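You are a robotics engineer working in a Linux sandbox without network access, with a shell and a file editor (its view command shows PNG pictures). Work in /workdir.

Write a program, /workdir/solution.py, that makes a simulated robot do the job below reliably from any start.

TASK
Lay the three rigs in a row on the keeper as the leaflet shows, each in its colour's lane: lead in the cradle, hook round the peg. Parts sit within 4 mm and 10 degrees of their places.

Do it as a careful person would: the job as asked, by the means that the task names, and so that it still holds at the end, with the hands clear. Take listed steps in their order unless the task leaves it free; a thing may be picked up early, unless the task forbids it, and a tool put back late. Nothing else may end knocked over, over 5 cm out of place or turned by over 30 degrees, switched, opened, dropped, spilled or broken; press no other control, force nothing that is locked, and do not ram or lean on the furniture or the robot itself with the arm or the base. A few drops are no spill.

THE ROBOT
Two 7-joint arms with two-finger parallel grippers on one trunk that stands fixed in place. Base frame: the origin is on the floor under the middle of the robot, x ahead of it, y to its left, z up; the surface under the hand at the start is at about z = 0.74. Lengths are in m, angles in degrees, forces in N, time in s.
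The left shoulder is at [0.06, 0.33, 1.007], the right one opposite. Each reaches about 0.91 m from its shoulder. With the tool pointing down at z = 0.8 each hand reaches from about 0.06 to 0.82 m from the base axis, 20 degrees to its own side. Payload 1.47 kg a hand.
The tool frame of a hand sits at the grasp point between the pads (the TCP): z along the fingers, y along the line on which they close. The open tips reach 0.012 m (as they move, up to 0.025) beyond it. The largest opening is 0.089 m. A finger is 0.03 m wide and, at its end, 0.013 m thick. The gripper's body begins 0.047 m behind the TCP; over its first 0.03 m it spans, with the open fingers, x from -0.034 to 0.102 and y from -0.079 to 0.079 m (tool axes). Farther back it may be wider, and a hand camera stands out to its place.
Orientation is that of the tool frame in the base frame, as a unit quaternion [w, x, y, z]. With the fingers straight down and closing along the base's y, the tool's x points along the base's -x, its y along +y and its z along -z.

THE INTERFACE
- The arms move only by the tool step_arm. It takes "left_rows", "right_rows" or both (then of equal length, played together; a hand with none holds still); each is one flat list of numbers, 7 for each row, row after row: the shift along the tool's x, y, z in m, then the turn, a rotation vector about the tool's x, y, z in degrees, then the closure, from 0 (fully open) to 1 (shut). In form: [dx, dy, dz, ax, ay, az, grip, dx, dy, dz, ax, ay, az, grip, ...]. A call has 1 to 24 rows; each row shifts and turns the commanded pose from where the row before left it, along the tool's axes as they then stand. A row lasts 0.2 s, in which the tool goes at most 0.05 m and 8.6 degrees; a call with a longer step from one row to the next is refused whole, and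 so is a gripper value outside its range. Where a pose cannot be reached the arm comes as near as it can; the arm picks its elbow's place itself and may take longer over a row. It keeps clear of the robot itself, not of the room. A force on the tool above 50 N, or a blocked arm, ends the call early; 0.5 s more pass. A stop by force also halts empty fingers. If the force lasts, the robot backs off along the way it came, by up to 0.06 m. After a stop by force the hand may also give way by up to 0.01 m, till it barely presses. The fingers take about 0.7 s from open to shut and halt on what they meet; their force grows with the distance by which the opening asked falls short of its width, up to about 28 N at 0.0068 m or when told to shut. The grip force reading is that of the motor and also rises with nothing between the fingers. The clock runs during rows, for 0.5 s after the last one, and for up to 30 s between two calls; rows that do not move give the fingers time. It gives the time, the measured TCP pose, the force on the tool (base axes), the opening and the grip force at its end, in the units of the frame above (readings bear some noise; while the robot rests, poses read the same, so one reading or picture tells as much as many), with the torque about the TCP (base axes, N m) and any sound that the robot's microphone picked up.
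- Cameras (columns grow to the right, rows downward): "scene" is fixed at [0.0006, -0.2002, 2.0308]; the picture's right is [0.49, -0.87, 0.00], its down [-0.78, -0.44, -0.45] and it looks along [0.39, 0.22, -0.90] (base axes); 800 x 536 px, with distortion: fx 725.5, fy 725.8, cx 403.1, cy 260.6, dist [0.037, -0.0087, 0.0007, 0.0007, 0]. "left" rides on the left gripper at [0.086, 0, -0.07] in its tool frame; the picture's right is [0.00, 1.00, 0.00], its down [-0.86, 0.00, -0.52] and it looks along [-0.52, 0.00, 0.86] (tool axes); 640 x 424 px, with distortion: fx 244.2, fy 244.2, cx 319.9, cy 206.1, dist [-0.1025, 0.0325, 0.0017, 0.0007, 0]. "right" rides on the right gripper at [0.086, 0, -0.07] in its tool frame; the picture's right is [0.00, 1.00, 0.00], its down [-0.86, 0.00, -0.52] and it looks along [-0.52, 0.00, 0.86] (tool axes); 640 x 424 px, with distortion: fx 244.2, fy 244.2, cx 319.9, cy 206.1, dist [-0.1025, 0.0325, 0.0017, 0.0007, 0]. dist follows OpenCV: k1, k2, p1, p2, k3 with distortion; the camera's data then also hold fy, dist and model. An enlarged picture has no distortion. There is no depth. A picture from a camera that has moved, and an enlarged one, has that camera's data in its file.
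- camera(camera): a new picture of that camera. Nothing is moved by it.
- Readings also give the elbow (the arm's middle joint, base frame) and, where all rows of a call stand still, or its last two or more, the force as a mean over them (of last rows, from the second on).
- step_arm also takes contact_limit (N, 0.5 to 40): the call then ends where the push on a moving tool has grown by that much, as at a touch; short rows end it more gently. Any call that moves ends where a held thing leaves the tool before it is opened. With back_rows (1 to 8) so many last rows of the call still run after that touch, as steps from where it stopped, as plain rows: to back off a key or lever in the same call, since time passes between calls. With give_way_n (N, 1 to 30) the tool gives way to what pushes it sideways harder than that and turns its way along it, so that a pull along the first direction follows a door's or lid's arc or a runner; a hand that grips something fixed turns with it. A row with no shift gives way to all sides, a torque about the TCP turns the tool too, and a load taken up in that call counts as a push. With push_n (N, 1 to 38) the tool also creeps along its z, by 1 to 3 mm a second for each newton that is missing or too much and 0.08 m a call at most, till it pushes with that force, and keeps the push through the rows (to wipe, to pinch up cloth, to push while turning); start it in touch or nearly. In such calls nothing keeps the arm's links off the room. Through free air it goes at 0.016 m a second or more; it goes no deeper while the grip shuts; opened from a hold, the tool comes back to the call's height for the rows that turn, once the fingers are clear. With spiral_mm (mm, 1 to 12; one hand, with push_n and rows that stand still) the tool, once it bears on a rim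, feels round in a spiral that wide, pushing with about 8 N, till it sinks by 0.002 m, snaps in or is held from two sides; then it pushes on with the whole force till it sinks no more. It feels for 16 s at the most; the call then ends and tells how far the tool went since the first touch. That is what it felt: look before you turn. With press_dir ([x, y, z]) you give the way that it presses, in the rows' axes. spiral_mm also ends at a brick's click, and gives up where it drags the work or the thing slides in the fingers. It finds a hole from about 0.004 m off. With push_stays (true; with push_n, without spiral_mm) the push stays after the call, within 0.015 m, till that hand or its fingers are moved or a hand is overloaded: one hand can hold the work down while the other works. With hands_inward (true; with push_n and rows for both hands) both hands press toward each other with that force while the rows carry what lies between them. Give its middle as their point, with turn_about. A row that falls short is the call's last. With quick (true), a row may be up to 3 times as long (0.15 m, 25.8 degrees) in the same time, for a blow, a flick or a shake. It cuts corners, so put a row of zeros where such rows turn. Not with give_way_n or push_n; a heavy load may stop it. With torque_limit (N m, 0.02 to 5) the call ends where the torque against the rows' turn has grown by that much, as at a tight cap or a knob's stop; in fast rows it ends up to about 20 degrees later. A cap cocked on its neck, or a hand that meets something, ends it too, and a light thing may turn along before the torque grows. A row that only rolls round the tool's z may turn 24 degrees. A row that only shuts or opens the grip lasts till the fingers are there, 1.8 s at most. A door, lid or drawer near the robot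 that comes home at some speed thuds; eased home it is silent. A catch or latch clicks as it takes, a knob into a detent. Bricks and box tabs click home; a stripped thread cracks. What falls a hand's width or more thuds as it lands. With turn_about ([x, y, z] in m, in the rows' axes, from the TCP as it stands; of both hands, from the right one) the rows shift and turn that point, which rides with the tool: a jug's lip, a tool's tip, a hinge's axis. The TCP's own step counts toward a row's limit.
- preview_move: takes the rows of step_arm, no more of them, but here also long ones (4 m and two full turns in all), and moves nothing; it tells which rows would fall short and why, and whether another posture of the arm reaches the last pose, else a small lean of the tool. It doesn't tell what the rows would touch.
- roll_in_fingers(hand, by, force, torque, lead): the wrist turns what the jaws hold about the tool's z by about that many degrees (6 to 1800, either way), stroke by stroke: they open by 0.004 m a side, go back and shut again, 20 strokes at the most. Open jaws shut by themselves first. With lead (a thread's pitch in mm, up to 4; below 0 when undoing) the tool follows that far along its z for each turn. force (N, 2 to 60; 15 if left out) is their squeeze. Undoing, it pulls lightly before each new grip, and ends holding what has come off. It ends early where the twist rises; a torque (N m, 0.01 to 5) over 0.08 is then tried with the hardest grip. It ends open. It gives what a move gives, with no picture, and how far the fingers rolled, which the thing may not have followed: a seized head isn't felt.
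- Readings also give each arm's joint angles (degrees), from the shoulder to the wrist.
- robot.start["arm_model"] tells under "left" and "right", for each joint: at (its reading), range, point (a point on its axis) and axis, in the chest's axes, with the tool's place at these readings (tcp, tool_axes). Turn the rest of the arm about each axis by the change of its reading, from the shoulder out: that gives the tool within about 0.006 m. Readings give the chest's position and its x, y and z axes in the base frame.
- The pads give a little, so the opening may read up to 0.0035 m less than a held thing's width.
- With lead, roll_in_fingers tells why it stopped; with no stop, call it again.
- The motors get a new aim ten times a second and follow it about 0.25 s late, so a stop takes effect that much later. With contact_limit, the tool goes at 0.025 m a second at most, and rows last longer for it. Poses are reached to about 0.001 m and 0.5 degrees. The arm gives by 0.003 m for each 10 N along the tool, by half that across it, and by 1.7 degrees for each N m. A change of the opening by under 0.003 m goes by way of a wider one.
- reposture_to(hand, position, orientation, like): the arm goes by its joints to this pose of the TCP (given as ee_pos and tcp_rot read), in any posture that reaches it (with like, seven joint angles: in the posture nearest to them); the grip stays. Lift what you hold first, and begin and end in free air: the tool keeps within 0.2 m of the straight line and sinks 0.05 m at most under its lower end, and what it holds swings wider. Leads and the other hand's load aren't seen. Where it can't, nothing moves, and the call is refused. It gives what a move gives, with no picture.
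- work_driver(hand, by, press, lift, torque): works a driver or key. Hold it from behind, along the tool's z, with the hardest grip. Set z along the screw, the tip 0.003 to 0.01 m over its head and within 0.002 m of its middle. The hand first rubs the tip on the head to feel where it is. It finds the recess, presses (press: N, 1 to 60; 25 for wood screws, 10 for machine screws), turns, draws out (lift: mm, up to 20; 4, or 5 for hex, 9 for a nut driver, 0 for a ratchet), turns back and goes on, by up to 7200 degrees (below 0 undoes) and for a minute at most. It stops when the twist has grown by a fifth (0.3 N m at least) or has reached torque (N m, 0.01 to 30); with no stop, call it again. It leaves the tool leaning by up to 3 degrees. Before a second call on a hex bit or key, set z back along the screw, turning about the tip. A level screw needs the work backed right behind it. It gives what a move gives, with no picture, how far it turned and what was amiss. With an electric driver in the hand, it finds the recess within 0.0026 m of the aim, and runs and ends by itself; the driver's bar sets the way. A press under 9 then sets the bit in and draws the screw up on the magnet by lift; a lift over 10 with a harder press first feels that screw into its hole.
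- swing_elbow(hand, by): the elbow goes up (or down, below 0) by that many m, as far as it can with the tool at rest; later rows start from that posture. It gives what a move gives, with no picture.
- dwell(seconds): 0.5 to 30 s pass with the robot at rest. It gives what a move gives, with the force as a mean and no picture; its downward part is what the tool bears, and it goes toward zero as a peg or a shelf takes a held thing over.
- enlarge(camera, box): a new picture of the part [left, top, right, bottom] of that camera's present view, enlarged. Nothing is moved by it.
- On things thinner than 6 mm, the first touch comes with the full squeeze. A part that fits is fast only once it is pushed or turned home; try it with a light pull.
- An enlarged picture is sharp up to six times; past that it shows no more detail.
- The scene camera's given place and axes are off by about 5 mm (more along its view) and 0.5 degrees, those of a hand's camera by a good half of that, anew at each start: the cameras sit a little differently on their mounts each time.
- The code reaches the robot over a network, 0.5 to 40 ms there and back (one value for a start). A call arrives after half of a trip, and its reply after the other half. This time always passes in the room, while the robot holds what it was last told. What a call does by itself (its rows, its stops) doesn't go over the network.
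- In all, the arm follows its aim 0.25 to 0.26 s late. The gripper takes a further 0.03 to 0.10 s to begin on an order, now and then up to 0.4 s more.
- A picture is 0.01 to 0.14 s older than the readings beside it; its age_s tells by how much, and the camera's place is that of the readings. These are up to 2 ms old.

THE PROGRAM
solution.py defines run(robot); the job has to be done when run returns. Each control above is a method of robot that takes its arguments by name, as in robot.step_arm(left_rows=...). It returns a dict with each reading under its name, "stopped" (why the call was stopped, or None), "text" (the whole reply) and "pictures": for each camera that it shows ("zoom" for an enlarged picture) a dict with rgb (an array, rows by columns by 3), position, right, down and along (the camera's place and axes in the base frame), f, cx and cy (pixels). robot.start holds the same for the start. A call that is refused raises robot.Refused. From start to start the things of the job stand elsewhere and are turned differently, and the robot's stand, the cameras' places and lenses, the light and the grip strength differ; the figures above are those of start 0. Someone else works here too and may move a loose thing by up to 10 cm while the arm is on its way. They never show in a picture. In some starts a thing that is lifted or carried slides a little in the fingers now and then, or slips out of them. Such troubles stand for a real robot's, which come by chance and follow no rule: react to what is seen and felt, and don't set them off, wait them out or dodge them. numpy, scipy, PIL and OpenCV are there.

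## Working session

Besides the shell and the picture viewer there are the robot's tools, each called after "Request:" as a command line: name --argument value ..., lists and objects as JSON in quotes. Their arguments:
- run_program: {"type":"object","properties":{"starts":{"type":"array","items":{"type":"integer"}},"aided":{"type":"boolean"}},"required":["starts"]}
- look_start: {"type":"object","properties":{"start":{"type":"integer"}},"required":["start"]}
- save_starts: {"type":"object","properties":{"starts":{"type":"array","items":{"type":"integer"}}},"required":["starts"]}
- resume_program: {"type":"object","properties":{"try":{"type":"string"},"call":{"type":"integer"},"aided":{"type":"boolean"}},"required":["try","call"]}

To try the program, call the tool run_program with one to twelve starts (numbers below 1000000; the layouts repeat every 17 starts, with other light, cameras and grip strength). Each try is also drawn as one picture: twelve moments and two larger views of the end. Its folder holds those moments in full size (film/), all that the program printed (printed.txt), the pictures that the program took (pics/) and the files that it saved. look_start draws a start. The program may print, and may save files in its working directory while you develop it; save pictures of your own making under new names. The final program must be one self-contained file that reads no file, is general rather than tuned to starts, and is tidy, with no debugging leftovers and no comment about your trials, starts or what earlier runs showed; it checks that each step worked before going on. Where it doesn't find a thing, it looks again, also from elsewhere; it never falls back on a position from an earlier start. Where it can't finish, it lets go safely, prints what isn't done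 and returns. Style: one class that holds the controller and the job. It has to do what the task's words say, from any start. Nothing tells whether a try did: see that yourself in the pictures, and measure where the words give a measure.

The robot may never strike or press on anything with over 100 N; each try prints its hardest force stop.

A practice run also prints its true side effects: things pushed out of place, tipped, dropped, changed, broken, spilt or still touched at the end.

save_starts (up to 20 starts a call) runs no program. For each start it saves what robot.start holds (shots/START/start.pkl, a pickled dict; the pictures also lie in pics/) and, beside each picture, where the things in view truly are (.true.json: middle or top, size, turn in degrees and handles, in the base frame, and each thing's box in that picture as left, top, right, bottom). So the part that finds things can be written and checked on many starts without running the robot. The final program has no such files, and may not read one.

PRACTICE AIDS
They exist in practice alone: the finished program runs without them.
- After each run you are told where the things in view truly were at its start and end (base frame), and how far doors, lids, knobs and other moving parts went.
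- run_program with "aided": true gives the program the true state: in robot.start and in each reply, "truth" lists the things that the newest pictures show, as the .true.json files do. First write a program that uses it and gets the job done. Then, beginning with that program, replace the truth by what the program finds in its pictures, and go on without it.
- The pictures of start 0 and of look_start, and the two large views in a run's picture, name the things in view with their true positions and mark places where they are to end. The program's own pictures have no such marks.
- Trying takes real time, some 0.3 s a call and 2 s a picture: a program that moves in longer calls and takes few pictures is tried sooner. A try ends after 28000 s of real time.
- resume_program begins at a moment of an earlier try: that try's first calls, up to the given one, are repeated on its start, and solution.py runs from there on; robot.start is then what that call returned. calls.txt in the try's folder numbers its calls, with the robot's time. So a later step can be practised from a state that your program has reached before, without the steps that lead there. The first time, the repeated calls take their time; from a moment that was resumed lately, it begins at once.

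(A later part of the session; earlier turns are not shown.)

```bash
cd /workdir; ls; ls dev; wc -l dev/p1_vision.py dev/p2_job.py; cat dev/mk.sh
```

```text
__pycache__
dev
log.txt
pics
runs
shots
solution.py
start0
all.sh
base.py
cal_old.py
cam.py
e1.py
e2.py
e3.py
ed.py
lg.sh
mk.sh
mont.py
p1_c5.py
p1_c6.py
p1_c7.py
p1_v3.py
p1_vision.py
p2_c5.py
p2_c6.py
p2_c7.py
p2_hookfirst.py
p2_job.py
p2_leadfirst.py
p2_old.py
p3_debug.py
p4_red.py
p5_exp.py
p6_drop.py
raw.py
show.py
sm.py
t1.py
t2.py
t3.py
t4.py
t5.py
t6.py
t7.py
t8.py
t9.py
ta.py
tb.py
tc.py
td.py
te.py
tk.py
tt.py
v.py
z.py
  576 dev/p1_vision.py
  857 dev/p2_job.py
 1433 total
#!/bin/sh
cd /workdir; cat dev/p1_vision.py dev/p2_job.py $* > solution.py; python3 -m py_compile solution.py
```

```bash
cd /workdir; sed -n 1,440p dev/p2_job.py
```

```text
# ---------------------------------------------------------------- the robot and the job

FLIP = np.diag([1.0, -1.0, -1.0])       # between a hand's frame and its tool frame
TIP = 0.025                             # finger tips beyond the TCP
WRIST = np.array([0, 0, TIP + 0.247])   # in the hand's frame
CAMERA = np.array([0.086, 0, TIP + 0.07])  # in the hand's frame
FULL_OPENING = 0.089
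ROW_TIME, MAX_ROWS = 0.2, 24
UP = np.array([0, 0, 1.0, 0, 0, 0])
SIDE = {"left": -1, "right": 1}
STRETCH = (0.172, 0.638)                # least and most from shoulder to wrist
ELBOW_HOUSING = 0.10                    # from the elbow joint, along its axis
WRIST_GAP = 0.089                       # least distance from the wrist's middle to the wall
CAMERA_REACH = 0.115                    # from the hand's axis
WALL_GAP = 0.21                         # from the keeper's middle, past the cradles
LEAFLET_GAP = 0.27                      # from the keeper's middle, past the blue lane
EDGE_GAP = 0.14                         # from the keeper's middle, as near to the table's edge as is safe

OTHER = {"hook": "lead", "lead": "hook"}
DIAMETER = {"hook": 0.014, "lead": 0.018}
RADIUS = {"hook": 0.007, "lead": 0.008}                 # height of a lying part's axis
WIDTH = {"hook": (0.010, 0.017), "lead": (0.013, 0.022)}  # openings that mean it is held
EYE = {"hook": np.array([-0.020, 0, 0]), "lead": np.array([0.025, 0, 0])}
HANG = {"hook": 0.252, "lead": 0.273}   # how far the rest of the rig hangs below the held part's eye
TOPPLE = {"hook": [(0.11, 0.19), (0.235, 0.125)], "lead": [(0.05, 0.255), (0.12, 0.19)]}  # that eye's run, height
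TRAIL = {"hook": np.array([-0.085, 0, 0.085]), "lead": np.array([0, 0, 0.08])}  # where it is laid down from
SEAT = {"hook": np.array([0, 0.104, 0.007, 90, 0, 0]), "lead": np.array([0, -0.119, 0.008, 90, 0, 0])}
POST_TOP = {"hook": 0.010, "lead": 0.012}
BEND = np.array([0.032, -0.012, 0])     # middle of the hook's bend
TETHER = 0.195                          # greatest distance between the eyes that leaves the braid slack
TABLE = -0.012                          # in the keeper's frame
LANDING = {"lead": np.array([0.16, -0.095, TABLE]), "hook": np.array([0.16, 0.11, TABLE])}
STAGE = {"lead": np.array([0.15, -0.06, TABLE + 0.008, 90, 0, 0]),
         "hook": np.array([0.17, 0.12, TABLE + 0.007, 85, 0, 0])}
NEAR_STAGE = {"red": np.array([0.026, 0.03, 0.007, 80, 0, 0]),      # for a hook, within the tether
              "yellow": np.array([0.028, 0.03, 0.007, 80, 0, 0]),
              "blue": np.array([0.14, 0.085, TABLE + 0.007, 65, 0, 0])}
MOST_TOPPLES = 4                        # for one lead, to bring its eye upright
MOST_NUDGES = 4                         # for a part that does not lie true in its place
MOST_STEPS = 30                         # for one rig


class RigJob:
    """Controls the arms and does the job."""

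    def __init__(self, robot):
        self.robot = robot
        self.state = robot.start
        self.model = robot.start["arm_model"]
        self.chest = np.array(robot.start["chest position"])
        self.closure = {hand: 0.0 for hand in SIDE}
        self.mount = {}
        self.keeper = None
        self.wall = self.shoulder("right")[1] - 0.16
        self.leaflet = np.inf
        self.views = []
        self.misses = self.nudges = 0
        self.topples = dict.fromkeys(LANES, 0)
        self.at = {colour: {} for colour in LANES}
        self.seated = {colour: set() for colour in LANES}

    # ------------------------------------------------------------ arm geometry

    def pose(self, hand):
        w, x, y, z = self.state[hand + "_tcp_rot"]
        rotation = Rotation.from_quat([x, y, z, w]).as_matrix() @ FLIP
        tips = np.array(self.state[hand + "_ee_pos"]) - TIP * rotation[:, 2]
        return pose_of(tips, rotation)

    def shoulder(self, hand):
        return self.chest + self.model[hand]["point"][0]

    def wrist(self, hand, pose):
        """The wrist's place as seen from the shoulder."""
        return place(pose, WRIST) - self.shoulder(hand)

    def heading(self, hand, pose):
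        x, y, _ = self.wrist(hand, pose)
        return np.degrees(np.arctan2(y, x))

    def stretch(self, hand, pose):
        x, y, z = self.wrist(hand, pose)
        return np.hypot(np.hypot(x, y) - 0.076, z)

    def unwound(self, hand, pose, limit=166):
        """The pose with its yaw counted, and kept, within the range of the last joint."""
        heading = self.heading(hand, pose)
        return np.r_[pose[:3], heading + np.clip(wrap(pose[3] - heading), -limit, limit), pose[4:]]

    def leaned(self, hand, pose):
        """The pose with the hand leaning as far as the wall and the reach need, and the lean for the reach."""
        too_near = np.clip(self.wall + WRIST_GAP - place(pose, WRIST)[1], 0, 0.1)
        upright = Rotation.from_rotvec([-too_near / WRIST[2], 0, 0])
        heading = np.radians(self.heading(hand, pose))
        axis = np.array([np.sin(heading), -np.cos(heading), 0]) * np.sign(self.stretch(hand, pose) - STRETCH[0])
        for lean in range(0, 41):
            turn = Rotation.from_rotvec(lean * axis, degrees=True) * upright
            result = pose_of(pose[:3], turn.as_matrix() @ axes(pose))
            if STRETCH[0] <= self.stretch(hand, result) <= STRETCH[1]:
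                break
        return result, lean

    def posture(self, hand, pose, swivel):
        """Joint angles for a pose with the third joint at swivel, and the elbow housing's place."""
        model = self.model[hand]
        points, joint_axes = np.array(model["point"]) + self.chest, unit(np.array(model["axis"]))
        tool = self.chest + model["tcp"] + np.r_[np.zeros((1, 3)), 0.1 * np.array(model["tool_axes"])]
        goal = place(pose, [0, 0, TIP] + np.r_[np.zeros((1, 3)), 0.1 * FLIP])

        def moved(marks, free, joints):
            change = np.insert(free, 2, swivel) - model["at"]
            turns = Rotation.from_rotvec(joint_axes * change[:, None], degrees=True).as_matrix()
            for joint in reversed(range(joints)):
                marks = points[joint] + (marks - points[joint]) @ turns[joint].T
            return marks

        heading = self.heading(hand, pose)
        guess = [SIDE[hand] * heading - swivel, 10, 110, 0, 60, SIDE[hand] * wrap(heading - pose[3])]
        free = least_squares(lambda free: (moved(tool, free, 7) - goal).ravel(), guess, x_scale=50, max_nfev=40).x
        return np.insert(free, 2, swivel), moved(points[3] - ELBOW_HOUSING * joint_axes[3], free, 3)

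    def swivel(self, hand):
        return self.state[hand + "_joint angles"][2]

    def crowding(self, hand, poses, swivel):
        """How far the elbow comes into a wide margin before the wall, at these poses."""
        if hand == "left":
            return 0.0
        return max(0.0, self.wall + 0.11 - min(self.posture(hand, pose, swivel)[1][1] for pose in poses))

    def swivel_for(self, hand, poses):
        """The third joint's angle that keeps the elbow off the wall at these poses."""
        return min((0, 15, -15), key=lambda swivel: self.crowding(hand, poses, swivel) + 3e-4 * abs(swivel))

    def must_swivel(self, hand, poses):
        now = self.crowding(hand, poses, self.swivel(hand))
        return abs(self.swivel(hand)) > 45 or (
            now > 0.05 and now > self.crowding(hand, poses, self.swivel_for(hand, poses)) + 0.01)

    def camera_is_clear(self, pose):
        """Whether the camera of a low hand at this pose stays off the wall and the leaflet."""
        x, y, _ = place(np.r_[pose[:4], 0, 0], [CAMERA_REACH, 0, 0])
        return y > self.wall + 0.015 and x < max(self.leaflet, pose[0] + 0.04)

    # ------------------------------------------------------------ motion

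    def travel(self, hand, target, swivel):
        """Go through free air by the joints, which also sets the elbow's lean."""
        target = self.unwound(hand, self.leaned(hand, target)[0])
        joints, _ = self.posture(hand, target, swivel)
        x, y, z, w = Rotation.from_matrix(axes(target) @ FLIP).as_quat().tolist()
        try:
            self.state = self.robot.reposture_to(hand=hand, position=place(target, [0, 0, TIP]).tolist(),
                                                 orientation=[w, x, y, z], like=joints.tolist())
        except self.robot.Refused:
            return self.glide(hand, target)
        return not self.state["stopped"]

    def mind_elbow(self, hand, target):
        """Lean the elbow away from the wall, with the hand at rest, if the way to this pose needs it."""
        poses = [self.pose(hand), target]
        for _ in range(3):
            if self.must_swivel(hand, poses):
                now = self.swivel(hand)
                self.travel(hand, poses[0], np.clip(self.swivel_for(hand, poses), now - 24, now + 24))

    def turn_to(self, hand, yaw):
        """Turn the hand on the spot by its last joint alone."""
        pose = self.pose(hand)
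        if abs(wrap(yaw - pose[3])) > 35:
            self.travel(hand, np.r_[pose[:3], yaw, pose[4:]], self.swivel(hand))

    def glide(self, hand, target, speed=0.2, ease=2, pivot=(0, 0, 0), **options):
        """Move the hand's pivot point in a straight line; speed builds up twice over ease rows.

        Returns False if the move was stopped.
        """
        start, end = self.unwound(hand, self.pose(hand), 180), self.unwound(hand, target)
        start, end = (np.r_[place(pose, pivot), pose[3:]] for pose in (start, end))
        change = end - start
        steps = max(1, np.linalg.norm(change[:3]) / (speed * ROW_TIME), np.linalg.norm(change[3:]) / 7.5)
        legs = int(np.ceil(steps / (MAX_ROWS - 2 * ease + 1)))
        profile = np.ones(int(np.ceil(steps / legs)))
        profile = np.convolve(np.convolve(profile, np.ones(ease)), np.ones(ease))
        for leg in range(legs):
            path = start + change * (leg + np.cumsum(profile)[:, None] / profile.sum()) / legs
            path[:, :3] -= axes(path) @ pivot
            if not self.follow(hand, path, **options):
                return False
        return True

    def follow(self, hand, path, **options):
        rows, last = [], self.pose(hand)
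        for pose in path:
            tool = axes(last) @ FLIP
            shift = (place(pose, [0, 0, TIP]) - place(last, [0, 0, TIP])) @ tool
            turn = Rotation.from_matrix(tool.T @ axes(pose) @ FLIP).as_rotvec(degrees=True)
            rows += [*shift.tolist(), *turn.tolist(), self.closure[hand]]
            last = pose
        self.state = self.robot.step_arm(**{hand + "_rows": rows}, **options)
        return not self.state["stopped"]

    def wait(self, hand, rows=2):
        self.state = self.robot.step_arm(**{hand + "_rows": [0, 0, 0, 0, 0, 0, self.closure[hand]] * rows})

    def set_opening(self, hand, opening):
        self.closure[hand] = float(np.clip(1 - opening / FULL_OPENING, 0, 1))
        self.wait(hand, 1)

    def rise(self, hand, height, **options):
        target = self.pose(hand) + height * UP
        return self.glide(hand, self.leaned(hand, target)[0], **options)

    def off_wall(self, hand, pose, gap):
        """The pose within reach, with hand and wrist at least this far from the wall."""
        too_near = self.wall + gap - min(pose[1], place(pose, WRIST)[1])
        return self.leaned(hand, pose + [0, max(too_near, 0), 0, 0, 0, 0])[0]

    def approach(self, hand, target):
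        """Go to a pose above the work without passing low over anything on the way."""
        target = self.off_wall(hand, target, 0.092)
        start, end = self.unwound(hand, self.pose(hand), 180), self.unwound(hand, target)
        ahead = [target, target - 0.05 * UP]
        if (np.linalg.norm(end[:2] - start[:2]) < 0.12 and abs(end[3] - start[3]) < 35
                and not self.must_swivel(hand, ahead)):
            if start[2] < end[2] - 0.02:
                self.rise(hand, end[2] - start[2])
            return self.glide(hand, target)
        # A way by the joints is curved, so it begins and ends well off the table and the wall.
        out, back = (self.off_wall(hand, pose + max(PART_LEVEL + 0.13 - pose[2], 0) * UP, 0.125)
                     for pose in (start, end))
        if np.linalg.norm(out[:3] - start[:3]) > 0.01:
            self.glide(hand, out)
        return (self.travel(hand, back, self.swivel_for(hand, ahead))
                and (np.allclose(back[:3], end[:3]) or self.glide(hand, target)))

    def lower(self, hand, target, speed=0.012):
        """Go gently to a pose, or until a touch; returns how far above it the hand stays."""
        for _ in range(2):
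            touched = not self.glide(hand, target, speed=speed, ease=1, contact_limit=2.5)
            if touched or np.linalg.norm(self.pose(hand)[:3] - target[:3]) < 0.0008:
                break
        return self.pose(hand)[2] - target[2]

    def holds(self, hand, kind):
        narrowest, widest = WIDTH[kind]
        return self.closure[hand] == 1 and narrowest < self.state[hand + "_width"] < widest

    def park(self, hand):
        """Take a hand out of the other one's way."""
        rest = np.array([0.30, 0.52, 1.055] if hand == "left" else [0.50, self.wall + 0.15, 1.20])
        if np.linalg.norm(self.pose(hand)[:3] - rest) > 0.02:
            self.approach(hand, np.r_[rest, 0, 0, 0])

    def use(self, hand):
        """Make room for this hand, and see that its camera is calibrated."""
        self.park("left" if hand == "right" else "right")
        if hand not in self.mount:
            self.calibrate(hand)

    # ------------------------------------------------------------ looking

    def look(self, hand, point, half):
        """An enlarged view that reaches about half metres round a point."""
        self.wait(hand)
        lens = self.robot.start["pictures"][hand]
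        rows, columns = lens["rgb"].shape[:2]
        x, y, z = local(self.pose(hand), point) - CAMERA
        ahead = max(-0.515 * x - 0.857 * z, 0.02)
        flat = np.array([-y, 0.515 * z - 0.857 * x]) / ahead
        flat *= 1 + lens["dist"][0] * min(flat @ flat, 1.5)
        size = np.clip(lens["f"] * half / ahead, rows / 12, rows / 2) * np.array([columns / rows, 1])
        middle = np.clip(flat * lens["f"] + [lens["cx"], lens["cy"]], size, [columns, rows] - size)
        box = np.r_[middle - size, middle + size].round().astype(int).tolist()
        picture = self.robot.enlarge(camera=hand, box=box)["pictures"]["zoom"]
        view = make_view(picture, self.mount.get(hand, np.zeros(6)))
        if self.keeper is not None:
            ignore_keeper(view, self.keeper)
        return view

    def look_down(self, hand, point, half, offset, yaw=90, pitch=-15):
        """A view of a point from a camera at this offset from it."""
        pose = np.array([0, 0, 0, yaw, pitch, 0], float)
        pose[:3] = point + offset - place(pose, CAMERA)
        self.closure[hand] = 0.0
        self.approach(hand, pose)
        return self.look(hand, point, half)

    def find_keeper(self):
        """Search for the keeper, and measure it along with the right camera's mount."""
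        for x, y in ((0.45, -0.28), (0.45, -0.10), (0.35, -0.28), (0.55, -0.20), (0.45, 0.10)):
            keeper = spot_keeper(self.look_down("right", np.array([x, y, KEEPER_TOP]), 0.24, (0, 0.11, 0.44)))
            if keeper is not None:
                if self.keeper is None:
                    self.wall, self.leaflet = keeper[1] - WALL_GAP, keeper[0] + LEAFLET_GAP
                self.keeper = keeper
                return self.calibrate("right")
        raise RuntimeError("the keeper was not found")

    def calibrate(self, hand):
        """Find the error of a hand camera's mount, and the keeper's exact pose, from the stripes."""
        stations = {"right": (((0, 0.03, 0.34), 90, -26), ((0, 0.11, 0.21), 90, -3), ((0.05, 0, 0.30), 0, -21),
                              ((0, -0.11, 0.21), -90, -3), ((0, -0.02, 0.27), -90, -26)),
                    "left": (((-0.08, 0.22, 0.30), 110, 3), ((-0.04, 0.24, 0.36), 70, 0))}[hand]
        views = []
        for _ in range(2):
            views += [self.look_down(hand, self.keeper[:3], 0.10, *station) for station in stations]
            free = ("mount", "keeper") if hand == "right" else ("mount",)
            mount, keeper, misfit = fit_keeper(views, np.zeros(6), self.keeper, free)
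            if misfit < 0.0008:
                self.mount[hand], self.keeper = mount, keeper
                return
        raise RuntimeError("the keeper's stripes could not be measured")

    def follow_keeper(self):
        """Take up the keeper's new place if it has been moved; False if it is not in view."""
        view = self.look("right", self.keeper[:3], 0.19)
        _, keeper, misfit = fit_keeper([view], self.mount["right"], self.keeper, ("keeper",))
        moved = relative(self.keeper, keeper)
        if misfit < 0.0006 and np.linalg.norm(moved[:2]) + 0.0025 * abs(moved[3]) > 0.003:
            self.keeper = keeper
        return misfit < 0.0006

    def survey(self, colour):
        """Search for the parts of a rig whose place is not known, first round the one that is."""
        self.use("right")
        self.views = []
        spots = place(self.keeper, [[x, y, 0] for y in (0.41, 0.14, 0.55, 0.28, 0.02) for x in (-0.06, 0.06)])
        for known in self.at[colour].values():
            spots = spots[np.argsort(np.linalg.norm(spots - known[:3], axis=1))[:6]]
        for spot in spots:
            self.views.append(self.look_down("right", spot, 0.25, (0, 0.02, 0.46)))
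            found = match_parts(self.views, colour, self.at[colour])
            if len(found) == 2:
                break
        self.at[colour] = found
        # On its own stripe a part shows only from close by.
        for kind, y in product(BODY, (-0.055, 0, 0.055)):
            if kind not in found and OTHER[kind] in self.seated[colour]:
                found[kind] = compose(self.keeper, np.array([LANES[colour], y, RADIUS[kind], 90, 0, 0]))
                self.examine("right", colour, kind)

    def grip_yaw(self, pose):
        """The hand's yaw for a part: with the camera at its front, if there is room for it."""
        return pose[3] if self.camera_is_clear(pose) else pose[3] + 180

    def examine(self, hand, colour, kind):
        """Measure a lying part from close by and stay above it; None if it is not there."""
        pose = self.at[colour].pop(kind)
        for _ in range(2):
            yaw, views = self.grip_yaw(pose), []
            stance, asides = np.r_[pose[:3], yaw, 0, 0], (0.045 if np.sin(np.radians(yaw)) > 0 else -0.045, 0)
            off_stripe = np.abs(local(self.keeper, pose[:3])[:2] - [LANES[colour], 0]) - STRIPE
            if kind == "lead" and off_stripe.max() < 0.006:
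                # Seen at a slant, it stands out from its stripe.
                stance[3], asides = self.keeper[3] + 90, (0.09, -0.09)
            for aside in asides:
                self.approach(hand, compose(stance, np.array([-0.025, aside, 0.06, 0, 0, 0])))
                views.append(self.look(hand, place(pose, BEND / 3 * (kind == "hook")), 0.065))
            fit, sure = measure_part(views, colour, kind, pose)
            if sure:
                self.at[colour][kind] = fit.pose
                return fit.pose
            if fit is None or fit.wire < 0.4:
                break
            pose = np.r_[fit.pose[:2], pose[2], fit.pose[3:]]
        return None

    def in_hand(self, hand, colour, kind, held):
        """Where the held part now sits in the hand's frame."""
        pose = compose(self.pose(hand), held)
        view = self.look(hand, place(pose, BEND / 2 * (kind == "hook")), 0.036)
        for loose in (1, 3):
            fit = fit_part([view], colour, kind, pose, np.array([0.003, 0.003, 0.001, 5, 5, 8]) * loose)
            if fit.misfit < 0.0008 and fit.wire > 0.45:
                return relative(self.pose(hand), fit.pose)
            pose = fit.pose
        return held

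    # ------------------------------------------------------------ handling

    def feel(self, hand):
        """Press a little on what a finger stands on; returns the level direction away from it."""
        pose = self.pose(hand)
        self.follow(hand, [pose - 0.0025 * UP])
        self.wait(hand, 3)
        force, torque = (np.array(self.state[hand + key]) @ axes(pose) for key in ("_contact_force", "_ft_torque"))
        self.follow(hand, [pose])
        return unit(axes(pose) @ [torque[1] + TIP * force[0], TIP * force[1] - torque[0], 0] * [1, 1, 0])

    def pick(self, hand, colour, kind, pose, bite):
        """Pinch a part with the tips bite below its axis, or as deep as they get.

        Returns the part's pose in the hand, or None, and the way out from what kept a finger up, or None.
        A part that cannot be pinched for that is drawn out that way.
        """
        yaw = self.grip_yaw(pose)
        along = np.sign(np.cos(np.radians(yaw - pose[3])))
        roll = 7 if kind == "hook" else np.clip(pose[5], -10, 10)
        grip = np.r_[pose[:3], yaw, along * np.clip(pose[4], -12, 12) / 2, along * roll]
        grip = compose(self.leaned(hand, grip)[0], -bite * UP)
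        self.closure[hand] = 1 - (DIAMETER[kind] + (0.009, 0.015)[self.misses % 2]) / FULL_OPENING
        self.turn_to(hand, yaw)
        reached, way_out = -np.inf, None
        if self.glide(hand, compose(grip, 0.02 * UP), speed=0.12):
            reached = bite - self.lower(hand, grip)
            way_out = self.feel(hand) if reached < bite / 2 - 0.0005 else None
        if reached > (-0.003 if kind == "hook" else 0):
            if reached < bite - 0.001:
                self.follow(hand, [self.pose(hand) + 0.0006 * UP])
            self.set_opening(hand, 0)
            self.wait(hand)
        if self.holds(hand, kind):
            self.misses = 0
            held = relative(self.pose(hand), pose)
            return np.r_[held[0], 0, held[2], 0 if along > 0 else 180, held[4:]], way_out
        self.release(hand, kind)
        if way_out is None:
            self.misses += 1
        else:
            self.at[colour][kind] = self.drag(hand, kind, pose, way_out)
        return None, None

    def release(self, hand, kind):
        if self.closure[hand] == 1:
            self.set_opening(hand, max(DIAMETER[kind], self.state[hand + "_width"]) + 0.007)
        self.wait(hand, 1)
        self.glide(hand, compose(self.pose(hand), 0.045 * UP), speed=0.08)
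        self.closure[hand] = 0.0

    def lift_and_turn(self, hand, yaw):
        """Lift the held part and turn it; for a wide turn, so high that its braid hangs below the fingers."""
        pose = self.pose(hand)
        turn = self.unwound(hand, np.r_[pose[:3], yaw, pose[4:]])[3] - self.unwound(hand, pose, 180)[3]
        self.rise(hand, PART_LEVEL + (0.04 if abs(turn) < 100 else 0.13) - pose[2], speed=0.06)
        self.turn_to(hand, yaw)

    def shift(self, hand, colour, kind, held, spot):
```

```bash
cd /workdir; sed -n 440,900p dev/p2_job.py
```

```text
    def shift(self, hand, colour, kind, held, spot):
        """Move the held part a little way, and lay it at a level pose."""
        self.lift_and_turn(hand, spot[3] - held[3])
        self.glide(hand, np.r_[spot[:2], spot[2] + 0.04, self.pose(hand)[3:]], speed=0.1)
        self.put_down(hand, colour, kind, held, spot)

    def rub(self, hand, kind, pose, stroke, yaw):
        """Bear on a lying part's top with the shut finger tips, and draw them along by a stroke."""
        start = self.leaned(hand, np.r_[pose[:3] - stroke / 4 + [0, 0, RADIUS[kind]], yaw, 0, 0])[0]
        self.closure[hand] = 1.0
        self.turn_to(hand, yaw)
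        if self.glide(hand, start + 0.016 * UP, speed=0.06) and self.lower(hand, start - 0.004 * UP) < 0.010:
            shares = np.linspace(0, 1, 8 + int(np.linalg.norm(stroke) / 0.005))
            self.follow(hand, self.pose(hand) + np.outer(shares, np.r_[stroke, 0, 0, 0]), push_n=3.5)
        self.rise(hand, 0.045, speed=0.08)
        self.closure[hand] = 0.0

    def drag(self, hand, kind, pose, way):
        """Draw a lying part a little way along, but not to the table's edge; returns its likely pose."""
        stroke = 0.03 * way
        stroke[0] = max(stroke[0], min(self.keeper[0] - EDGE_GAP - pose[0], 0))
        self.rub(hand, kind, pose, stroke, self.grip_yaw(pose))
        return pose + np.r_[0.7 * stroke, 0, 0, 0]

    def stir(self, hand, colour, point):
        """Draw apart what shows of a rig at a point where no part can be made out, as when two lie together."""
        point = np.r_[point[:2], PART_LEVEL]
        for blob in blobs(self.look(hand, point, 0.065), colour, point):
            if blob.area > AREA["hook"] / 2 and np.linalg.norm(blob.spot - point) < 0.04:
                self.drag(hand, "lead", np.r_[blob.spot + [0, 0, 0.004], self.pose(hand)[3], 0, 0],
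                          np.r_[COMPASS[6 * self.misses % len(COMPASS)], 0])
                self.at[colour] = {kind: self.at[colour][kind] for kind in self.seated[colour]}
                break

    def roll_over(self, hand, pose):
        """Roll a hook's bead under the finger tips toward its proper side; returns its new pose."""
        turn = min((RESTING_ROLL - pose[5]) % 360, 125)
        stroke = -2 * RADIUS["hook"] * np.radians(turn + 10) * axes(np.r_[pose[:4], 0, 0])[:, 1]
        yaw = min(pose[3] + 90, pose[3] - 90, key=lambda yaw: abs(wrap(yaw - self.heading(hand, pose)))
                  + 180 * (not self.camera_is_clear(np.r_[pose[:3], yaw, 0, 0])))
        self.rub(hand, "hook", np.r_[place(pose, [-0.002, 0, 0]), pose[3:]], stroke, yaw)
        return np.r_[pose[:3] + stroke / 2, pose[3], 0, pose[5] + turn]

    def put_down(self, hand, colour, kind, held, spot):
        """Lay the held part at a level pose; a hook is tilted toward its resting roll."""
        resting = 0.0
        if kind == "hook":
            resting = 180 - RESTING_ROLL if abs(wrap(held[5] - RESTING_ROLL)) > 105 else RESTING_ROLL
        along = np.cos(np.radians(held[3]))
        tilt = along * np.array([np.clip(-held[4], -15, 15), np.clip(wrap(resting - held[5]), -30, 30)])
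        target = np.r_[spot[:3], spot[3] - held[3], tilt]
        target = compose(self.leaned(hand, target)[0], np.r_[-held[:3], 0, 0, 0])
        fingers = place(target, [[x, y, 0] for x in (-0.015, 0.015) for y in (-0.026, 0.026)])
        part = place(compose(target, held), np.vstack([BODY[kind]] + [WIRE] * (kind == "hook")))
        target[2] += spot[2] - RADIUS[kind] - min(fingers[:, 2].min(), part[:, 2].min())
        self.glide(hand, target + 0.02 * UP, speed=0.1)
        if self.holds(hand, kind):
            self.lower(hand, target - 0.012 * UP)
            self.rise(hand, 0.001)
        self.at[colour].pop(kind, None)
        if self.holds(hand, kind):
            self.at[colour][kind] = compose(self.pose(hand), held)
        self.release(hand, kind)

    def move_eye(self, hand, kind, held, yaw, legs, **options):
        """Move the held part's eye along legs of point, speed and ease; False if it is lost or stopped."""
        eye = place(held, EYE[kind])
        for point, speed, ease in legs:
            target = self.leaned(hand, compose(np.r_[point, yaw, 0, 0], np.r_[-eye, 0, 0, 0]))[0]
            self.mind_elbow(hand, target)
            if not (self.holds(hand, kind) and self.glide(hand, target, speed, ease, eye, **options)):
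                return False
        return self.holds(hand, kind)

    def hoist(self, hand, colour, kind, held, yaw, goal):
        """Lift a rig by the held part till the other one hangs free, and carry it to above a point.

        Moves with the rig hanging are eased over one period of its swing, so that it does not swing.
        """
        start = place(compose(self.pose(hand), held), EYE[kind])
        below = self.at[colour].get(OTHER[kind], start)[:3].copy()
        out = below[:2] - self.shoulder(hand)[:2]
        below[:2] -= unit(out) * max(np.linalg.norm(out) - 0.64, 0)
        self.at[colour], self.seated[colour] = {}, set()
        if not self.move_eye(hand, kind, held, self.pose(hand)[3],
                             [(start + [0, 0, 0.04], 0.05, 2), (below + [0, 0, 0.17], 0.12, 2)]):
            return False
        turned = compose(np.r_[below + [0, 0, 0.17], yaw, 0, 0], np.r_[-place(held, EYE[kind]), 0, 0, 0])
        high = KEEPER_TOP + HANG[kind] + 0.05
        route = [(np.r_[below[:2], high], 0.05, 5)]
        if below[1] > goal[1] + 0.35:
            route += [(np.r_[goal[0], goal[1] + 0.3, high], 0.2, 5)]
        return (self.travel(hand, turned, self.swivel_for(hand, [turned]))
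                and self.move_eye(hand, kind, held, yaw, route + [(np.r_[goal[:2], high], 0.2, 5)]))

    def land(self, hand, colour, kind, held, landing, way):
        """Lay the hanging part down on a point so that it falls the given way."""
        route = [(landing - 0.008 * way + [0, 0, HANG[kind] + 0.008], 0.06, 5)]
        route += [(landing + run * way + [0, 0, height], 0.06, 2) for run, height in TOPPLE[kind]]
        if not self.move_eye(hand, kind, held, self.pose(hand)[3], route):
            return False
        heading = np.degrees(np.arctan2(way[1], way[0])) + 180 * (kind == "lead")
        self.at[colour][OTHER[kind]] = np.r_[landing + 0.032 * way + [0, 0, 0.008], heading, 0, 0]
        return True

    def lay_down(self, hand, colour, kind, held, spot):
        """Lay a part down from on high; moving ahead as it sinks, a hook trails its braid clear of itself."""
        self.turn_to(hand, spot[3] - held[3])
        if self.move_eye(hand, kind, held, spot[3] - held[3], [(place(spot, EYE[kind] + TRAIL[kind]), 0.08, 2)]):
            self.put_down(hand, colour, kind, held, spot)
            return kind in self.at[colour]
        return self.abandon(hand, kind)

    def abandon(self, hand, kind):
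        """Set down whatever the hand still holds, right below it."""
        if self.holds(hand, kind):
            pose = self.pose(hand)
            self.glide(hand, np.r_[pose[:2], min(pose[2], PART_LEVEL + 0.04), pose[3:]], speed=0.08)
            self.lower(hand, np.r_[pose[:2], PART_LEVEL - 0.015, pose[3:]], speed=0.02)
        self.release(hand, kind)
        return False

    # ------------------------------------------------------------ the job

    def seat_of(self, colour, kind):
        return compose(self.keeper, SEAT[kind] + [LANES[colour], 0, 0, 0, 0, 0])

    def stage_of(self, colour, kind):
        """Where a part waits. A hook on the table is drawn along by its lead, which straightens the braid."""
        near = kind == "hook" and (colour == "red" or "lead" in self.seated[colour])
        return compose(self.keeper, NEAR_STAGE[colour] if near else STAGE[kind])

    def tether(self, colour):
        """From the eye of a seated lead to that of its hook."""
        return place(self.at[colour]["hook"], EYE["hook"]) - place(self.seat_of(colour, "lead"), EYE["lead"])

    def hand_for(self, pose):
        """The right hand if it reaches, else the one that has to lean less."""
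        leans = {hand: self.leaned(hand, np.r_[pose[:3], 0, 0, 0])[1] for hand in ("right", "left")}
        return "right" if leans["right"] <= 4 else min(leans, key=leans.get)

    def free_layout(self, hand, kind):
        """The landing, the way of falling and the held part's pose at the clearest place within reach."""
        clutter = clutter_map(self.views[:2], self.keeper)
        best, least = None, np.inf
        for x in np.arange(-0.08, 0.081, 0.02):
            for y in np.arange(0.23, 0.55, 0.02):
                for way in COMPASS[::4]:
                    ends = np.array([[x, y], [x, y] - 0.19 * way])
                    spot, landing = place(self.keeper, np.c_[ends, [-0.003, -0.003]])
                    far = max(np.linalg.norm((point - self.shoulder(each))[:2]) for point in (spot, landing)
                              for each in {hand, "right"})
                    if abs(ends[1, 0]) > 0.10 or ends[1, 1] < 0.21:
                        continue
                    cost = clutter(ends) + 20 * max(far - 0.64, 0)
                    if cost < least:
                        best, least = (landing, spot), cost
        landing, spot = best
        x, y, _ = (landing - spot) * np.sign(EYE[kind][0])
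        return landing, unit(spot - landing), np.r_[spot + [0, 0, RADIUS[kind]], np.degrees(np.arctan2(y, x)), 0, 0]

    def keeper_layout(self, colour, kind, held, hanging):
        """The landing, the way of falling and the held part's pose for laying a rig out by the keeper.

        A lead keeps its spin as it hangs, so it lies with its eye upright if it falls along the plane
        in which that eye stood when it was lifted.
        """
        heading = -90
        if kind == "hook":
            heading = np.clip(105 + wrap(2 * (hanging[3] + hanging[5] - self.keeper[3] - 105)) / 2, 70, 150)
        way = axes(np.array([0, 0, 0, self.keeper[3] + heading, 0, 0]))[:, 0]
        # A hook held back to front hangs its rig beyond the hand, which needs room by the wall.
        landing = LANDING[OTHER[kind]] + [0, 0.04 * (kind == "hook" and held[3] != 0), 0]
        return place(self.keeper, landing) - 0.03 * way, way, self.stage_of(colour, kind)

    def fetch(self, colour, kind, aside=False):
        """Bring a rig by one part to the keeper, or aside, where the left hand leaves it for the right."""
        hand = self.hand_for(self.at[colour][kind])
        self.use(hand)
        rough, pose = self.at[colour][kind], self.examine(hand, colour, kind)
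        if pose is None:
            self.misses += 1
            if self.misses > 1:
                self.stir(hand, colour, rough[:3])
            return False
        held, way_out = self.pick(hand, colour, kind, pose, 0.005)
        if held is None:
            return False
        if way_out is not None:
            # Held by its top only, it is moved away from what kept a finger up.
            self.seated[colour] = set()
            spot = pose[:3] + 0.024 * way_out
            if spot[0] < self.keeper[0] - EDGE_GAP:
                spot = pose[:3] + [0.06, 0, 0.009]
            self.shift(hand, colour, kind, held, np.r_[spot, pose[3], 0, 0])
            return False
        aside, hanging = aside or hand == "left", self.at[colour].get(OTHER[kind], pose)
        landing, way, spot = (self.free_layout(hand, kind) if aside
                              else self.keeper_layout(colour, kind, held, hanging))
        carried = self.hoist(hand, colour, kind, held, spot[3] - held[3] if aside else self.keeper[3] + 90, landing)
        if carried and not aside:
            self.follow_keeper()
            landing, way, spot = self.keeper_layout(colour, kind, held, hanging)
        if carried and self.land(hand, colour, kind, held, landing, way):
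            return self.lay_down(hand, colour, kind, held, spot)
        return self.abandon(hand, kind)

    def seat_lead(self, colour):
        """Take the lead of a rig that lies by the keeper and lay it in its cradle.

        One that lies with its eye askew is put back, turned so that toppling it anew rights it.
        """
        self.use("right")
        pose = self.examine("right", colour, "lead")
        held, way_out = (None, None) if pose is None else self.pick("right", colour, "lead", pose, 0.003)
        if held is None:
            return False
        self.rise("right", 0.04, speed=0.06)
        seat, spot, askew = self.seat_of(colour, "lead"), self.stage_of(colour, "lead"), 0
        ready = way_out is None and held[3] == 0 and self.holds("right", "lead")
        if ready and self.topples[colour] < MOST_TOPPLES:
            pose = compose(self.pose("right"), self.in_hand("right", colour, "lead", held))
            askew = ring_roll(self.look("right", place(pose, RING.mean(0)), 0.01), pose)
        if ready and not askew:
            # Brought in from the front, the lead keeps the braid off the cradles.
            self.lift_and_turn("right", seat[3])
            way_in = place(seat, EYE["lead"] + [[0.03, 0, 0.045], [0, 0, 0.04]])
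            if self.move_eye("right", "lead", held, seat[3], [(point, 0.08, 2) for point in way_in]):
                line = self.tether(colour)
                self.at[colour]["hook"][:2] -= unit(line)[:2] * max(np.linalg.norm(line) - TETHER, 0)
                return self.set_in(colour, "lead", held)
        spot += [0, -0.025 * bool(askew), 0, 10 - askew, 0, 0]
        self.shift("right", colour, "lead", held, spot)
        if askew and "lead" in self.at[colour]:
            self.at[colour]["lead"][5] = askew
            self.topples[colour] += 1
        return bool(askew)

    def seat_hook(self, colour):
        """Take the hook of a rig whose lead is seated and lay it round its peg."""
        self.use("right")
        pose = self.examine("right", colour, "hook")
        if pose is None:
            return False
        spot, upright = self.stage_of(colour, "hook"), abs(wrap(pose[5] - RESTING_ROLL)) < 22
        has_room = np.linalg.norm(pose[:3] - spot[:3]) < 0.035 or (
            local(self.keeper, pose[:3])[0] > 0.13 and np.linalg.norm(self.tether(colour)) < TETHER + 0.009)
        if 120 < pose[5] % 360 < 325 and has_room:
            self.at[colour]["hook"] = self.roll_over("right", pose)
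            return False
        held, way_out = self.pick("right", colour, "hook", pose, 0.002)
        if held is None:
            return False
        # On an arc round the lead the braid is lifted off any post that it lies behind.
        seat = self.seat_of(colour, "hook")
        arc = place(self.keeper, [[LANES[colour], y, z] for y, z in ((0.015, 0.14), (0.068, 0.095), (0.084, 0.04))])
        self.rise("right", 0.03, speed=0.06)
        self.move_eye("right", "hook", held, self.pose("right")[3], [(arc[0], 0.12, 2)])
        if upright and way_out is None and held[3] == 0:
            self.turn_to("right", seat[3])
            if self.move_eye("right", "hook", held, seat[3], [(point, 0.025, 1) for point in arc], contact_limit=2.5):
                return self.set_in(colour, "hook", held) and self.check(colour, "lead")
            self.move_eye("right", "hook", held, seat[3], [(arc[0], 0.06, 2)])
        self.lay_down("right", colour, "hook", held, spot)
        return False

    def set_in(self, colour, kind, held):
        """Set the part that the right hand holds near its place into it, and check the result."""
        seat = self.seat_of(colour, kind)

        def hand_pose():
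            """With the tips on the posts; a hook's bend dips over the peg."""
            hand = np.r_[seat[:3], seat[3] - held[3], 0, 0]
            point, goal = np.zeros(3), seat[:3]
            if kind == "hook":
                hand[4:] = np.clip(6 - held[4], -5, 12), np.clip(2 - held[5], -8, 8)
                point, goal = BEND, place(seat, BEND)
            hand[:2] += (goal - place(compose(hand, held), point))[:2]
            hand[2] = self.keeper[2] + POST_TOP[kind]
            return hand

        self.at[colour].pop(kind, None)
        self.mind_elbow("right", hand_pose())
        self.glide("right", hand_pose() + 0.018 * UP, speed=0.06)
        if self.holds("right", kind):
            held = self.in_hand("right", colour, kind, held)
            self.glide("right", hand_pose() + 0.014 * UP, speed=0.05)
            self.lower("right", hand_pose() - 0.001 * UP, speed=0.008)
        self.release("right", kind)
        self.nudges = 0
        return self.check(colour, kind)

    def nearly_seated(self, colour, kind):
        off = relative(self.seat_of(colour, kind), self.at[colour][kind])
        return (np.abs(off) < [0.03 if kind == "lead" else 0.012, 0.007, 0.012, 25, 30, 45]).all()

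    def nudge(self, colour, kind):
        """Press home a part that has caught on the rim of its place."""
        self.use("right")
        pose, seat = self.at[colour][kind], self.seat_of(colour, kind)
        self.approach("right", np.r_[pose[:3], seat[3:]] + 0.05 * UP)
        top = [0, 0, RADIUS[kind]]
        self.rub("right", kind, pose, (place(seat, top) - place(pose, top)) * [1, 1, 0], seat[3])
        self.nudges += 1
        return self.check(colour, kind)

    def check(self, colour, kind):
        """Measure whether a part sits in its place; a doubt is settled by looks from elsewhere."""
        self.seated[colour].discard(kind)
        self.at[colour].pop(kind, None)
        for back, asides in ((0.03, (-0.03, 0.03)), (0.015, (0.045, 0)), (0.045, (-0.045, 0.01))):
            seat, views = self.seat_of(colour, kind), []
            for aside in asides:
                self.approach("right", compose(seat, np.array([back * np.sign(EYE[kind][0]), aside, 0.06, 0, 0, 0])))
                views.append(self.look("right", place(seat, BEND / 2 * (kind == "hook")), 0.045))
            fit, sure = measure_part(views, colour, kind, seat, favour=0.15)
            if fit is not None:
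                self.at[colour][kind] = fit.pose
            off = relative(seat, fit.pose) if sure else np.full(6, np.inf)
            # The dark gap between peg and wire makes a seated hook look rolled.
            if np.linalg.norm(off[:3]) < 0.0035 and np.linalg.norm(off[3:5]) < 8 and abs(off[5]) < (
                    18 if kind == "hook" else 9):
                self.seated[colour].add(kind)
                self.nudges = 0
                return True
            if not self.follow_keeper():
                self.find_keeper()
        return False

    def loose(self, colour):
        """The parts of a rig that have been found and are not seated."""
        return [kind for kind in ("hook", "lead") if kind in self.at[colour] and kind not in self.seated[colour]]

    def handle(self, colour, failures):
        """The part to lift a rig by: the hook, or in turns the lead when that keeps failing."""
        loose = self.loose(colour)
        return loose[failures // 2 % len(loose)]

    def laid_out(self, colour):
        """Whether a rig lies spread out by the keeper, so that its lead can go straight to the cradle."""
        hook, lead = self.at[colour]["hook"], self.at[colour]["lead"]
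        near = np.linalg.norm(self.tether(colour)) < TETHER
        staged = np.linalg.norm(hook[:3] - self.stage_of(colour, "hook")[:3]) < 0.05
        return (near or staged) and np.linalg.norm(hook[:3] - lead[:3]) > 0.11 and (np.abs(lead[4:]) < [25, 45]).all()

    def step(self, colour, failures):
        """Take the next step that a rig needs; returns whether it brought the rig further."""
        kind = "hook" if "lead" in self.seated[colour] else "lead"
        caught = kind in self.at[colour] and self.nearly_seated(colour, kind)
        if caught and self.nudges < MOST_NUDGES:
            return self.nudge(colour, kind)
        if kind == "hook" and failures < 8:
            return self.seat_hook(colour)
        if len(self.loose(colour)) == 2 and not caught and failures < 4 and self.laid_out(colour):
            return self.seat_lead(colour)
        return self.fetch(colour, self.handle(colour, failures))

    def uncover(self, colour):
        """Lay aside any rig whose hook lies on this one's braid and would be caught up by it."""
        self.at[colour] = {}
        self.survey(colour)
        if len(self.at[colour]) < 2:
            return
        ends = np.array([place(self.at[colour]["hook"], EYE["hook"]), self.at[colour]["lead"][:3]])
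        view = self.look_down("right", ends.mean(0), 0.17, (0, -0.03, 0.40))
        braid, views = trace_braid(view, ends), self.views + [view]
        for other in (each for each in LANES if each != colour and not self.seated[each]):
            self.at[other] = match_parts(views, other, {})
            if "hook" in self.at[other] and meets_braid(view, braid, self.at[other]["hook"]):
                self.at[colour] = {}
                for failures in range(6):
                    if len(self.at[other]) < 2:
                        self.survey(other)
                    if not self.loose(other) or self.fetch(other, self.handle(other, failures), aside=True):
                        break

    def lay(self, colour):
        """Work on a rig until its lead and then its hook are seated, or it is not to be found."""
        if not self.seated[colour]:
            self.uncover(colour)
        failures = fruitless = 0
        for _ in range(MOST_STEPS):
            if len(self.seated[colour]) == 2 or fruitless == 3:
                break
            if len(self.at[colour]) < 2:
                self.survey(colour)
            if self.loose(colour):
                failures = 0 if self.step(colour, failures) else failures + 1
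            else:
                fruitless += 1

    def work(self):
        self.park("left")
        self.find_keeper()
        for _ in range(3):
            for colour in LANES:
                self.lay(colour)
            if all([self.check(colour, kind) for colour in LANES for kind in ("lead", "hook")]):
                break

    def run(self):
        try:
            self.work()
        except (RuntimeError, self.robot.Refused) as error:
            print(f"Stopped: {error}")
        for hand, kind in product(SIDE, BODY):
            if self.holds(hand, kind):
                self.abandon(hand, kind)
        for hand in SIDE:
            self.park(hand)
        for colour in LANES:
            for kind in ("lead", "hook"):
                if kind not in self.seated[colour]:
                    print(f"Not done: the {colour} {kind} is not in its place.")


def run(robot):
    RigJob(robot).run()
```

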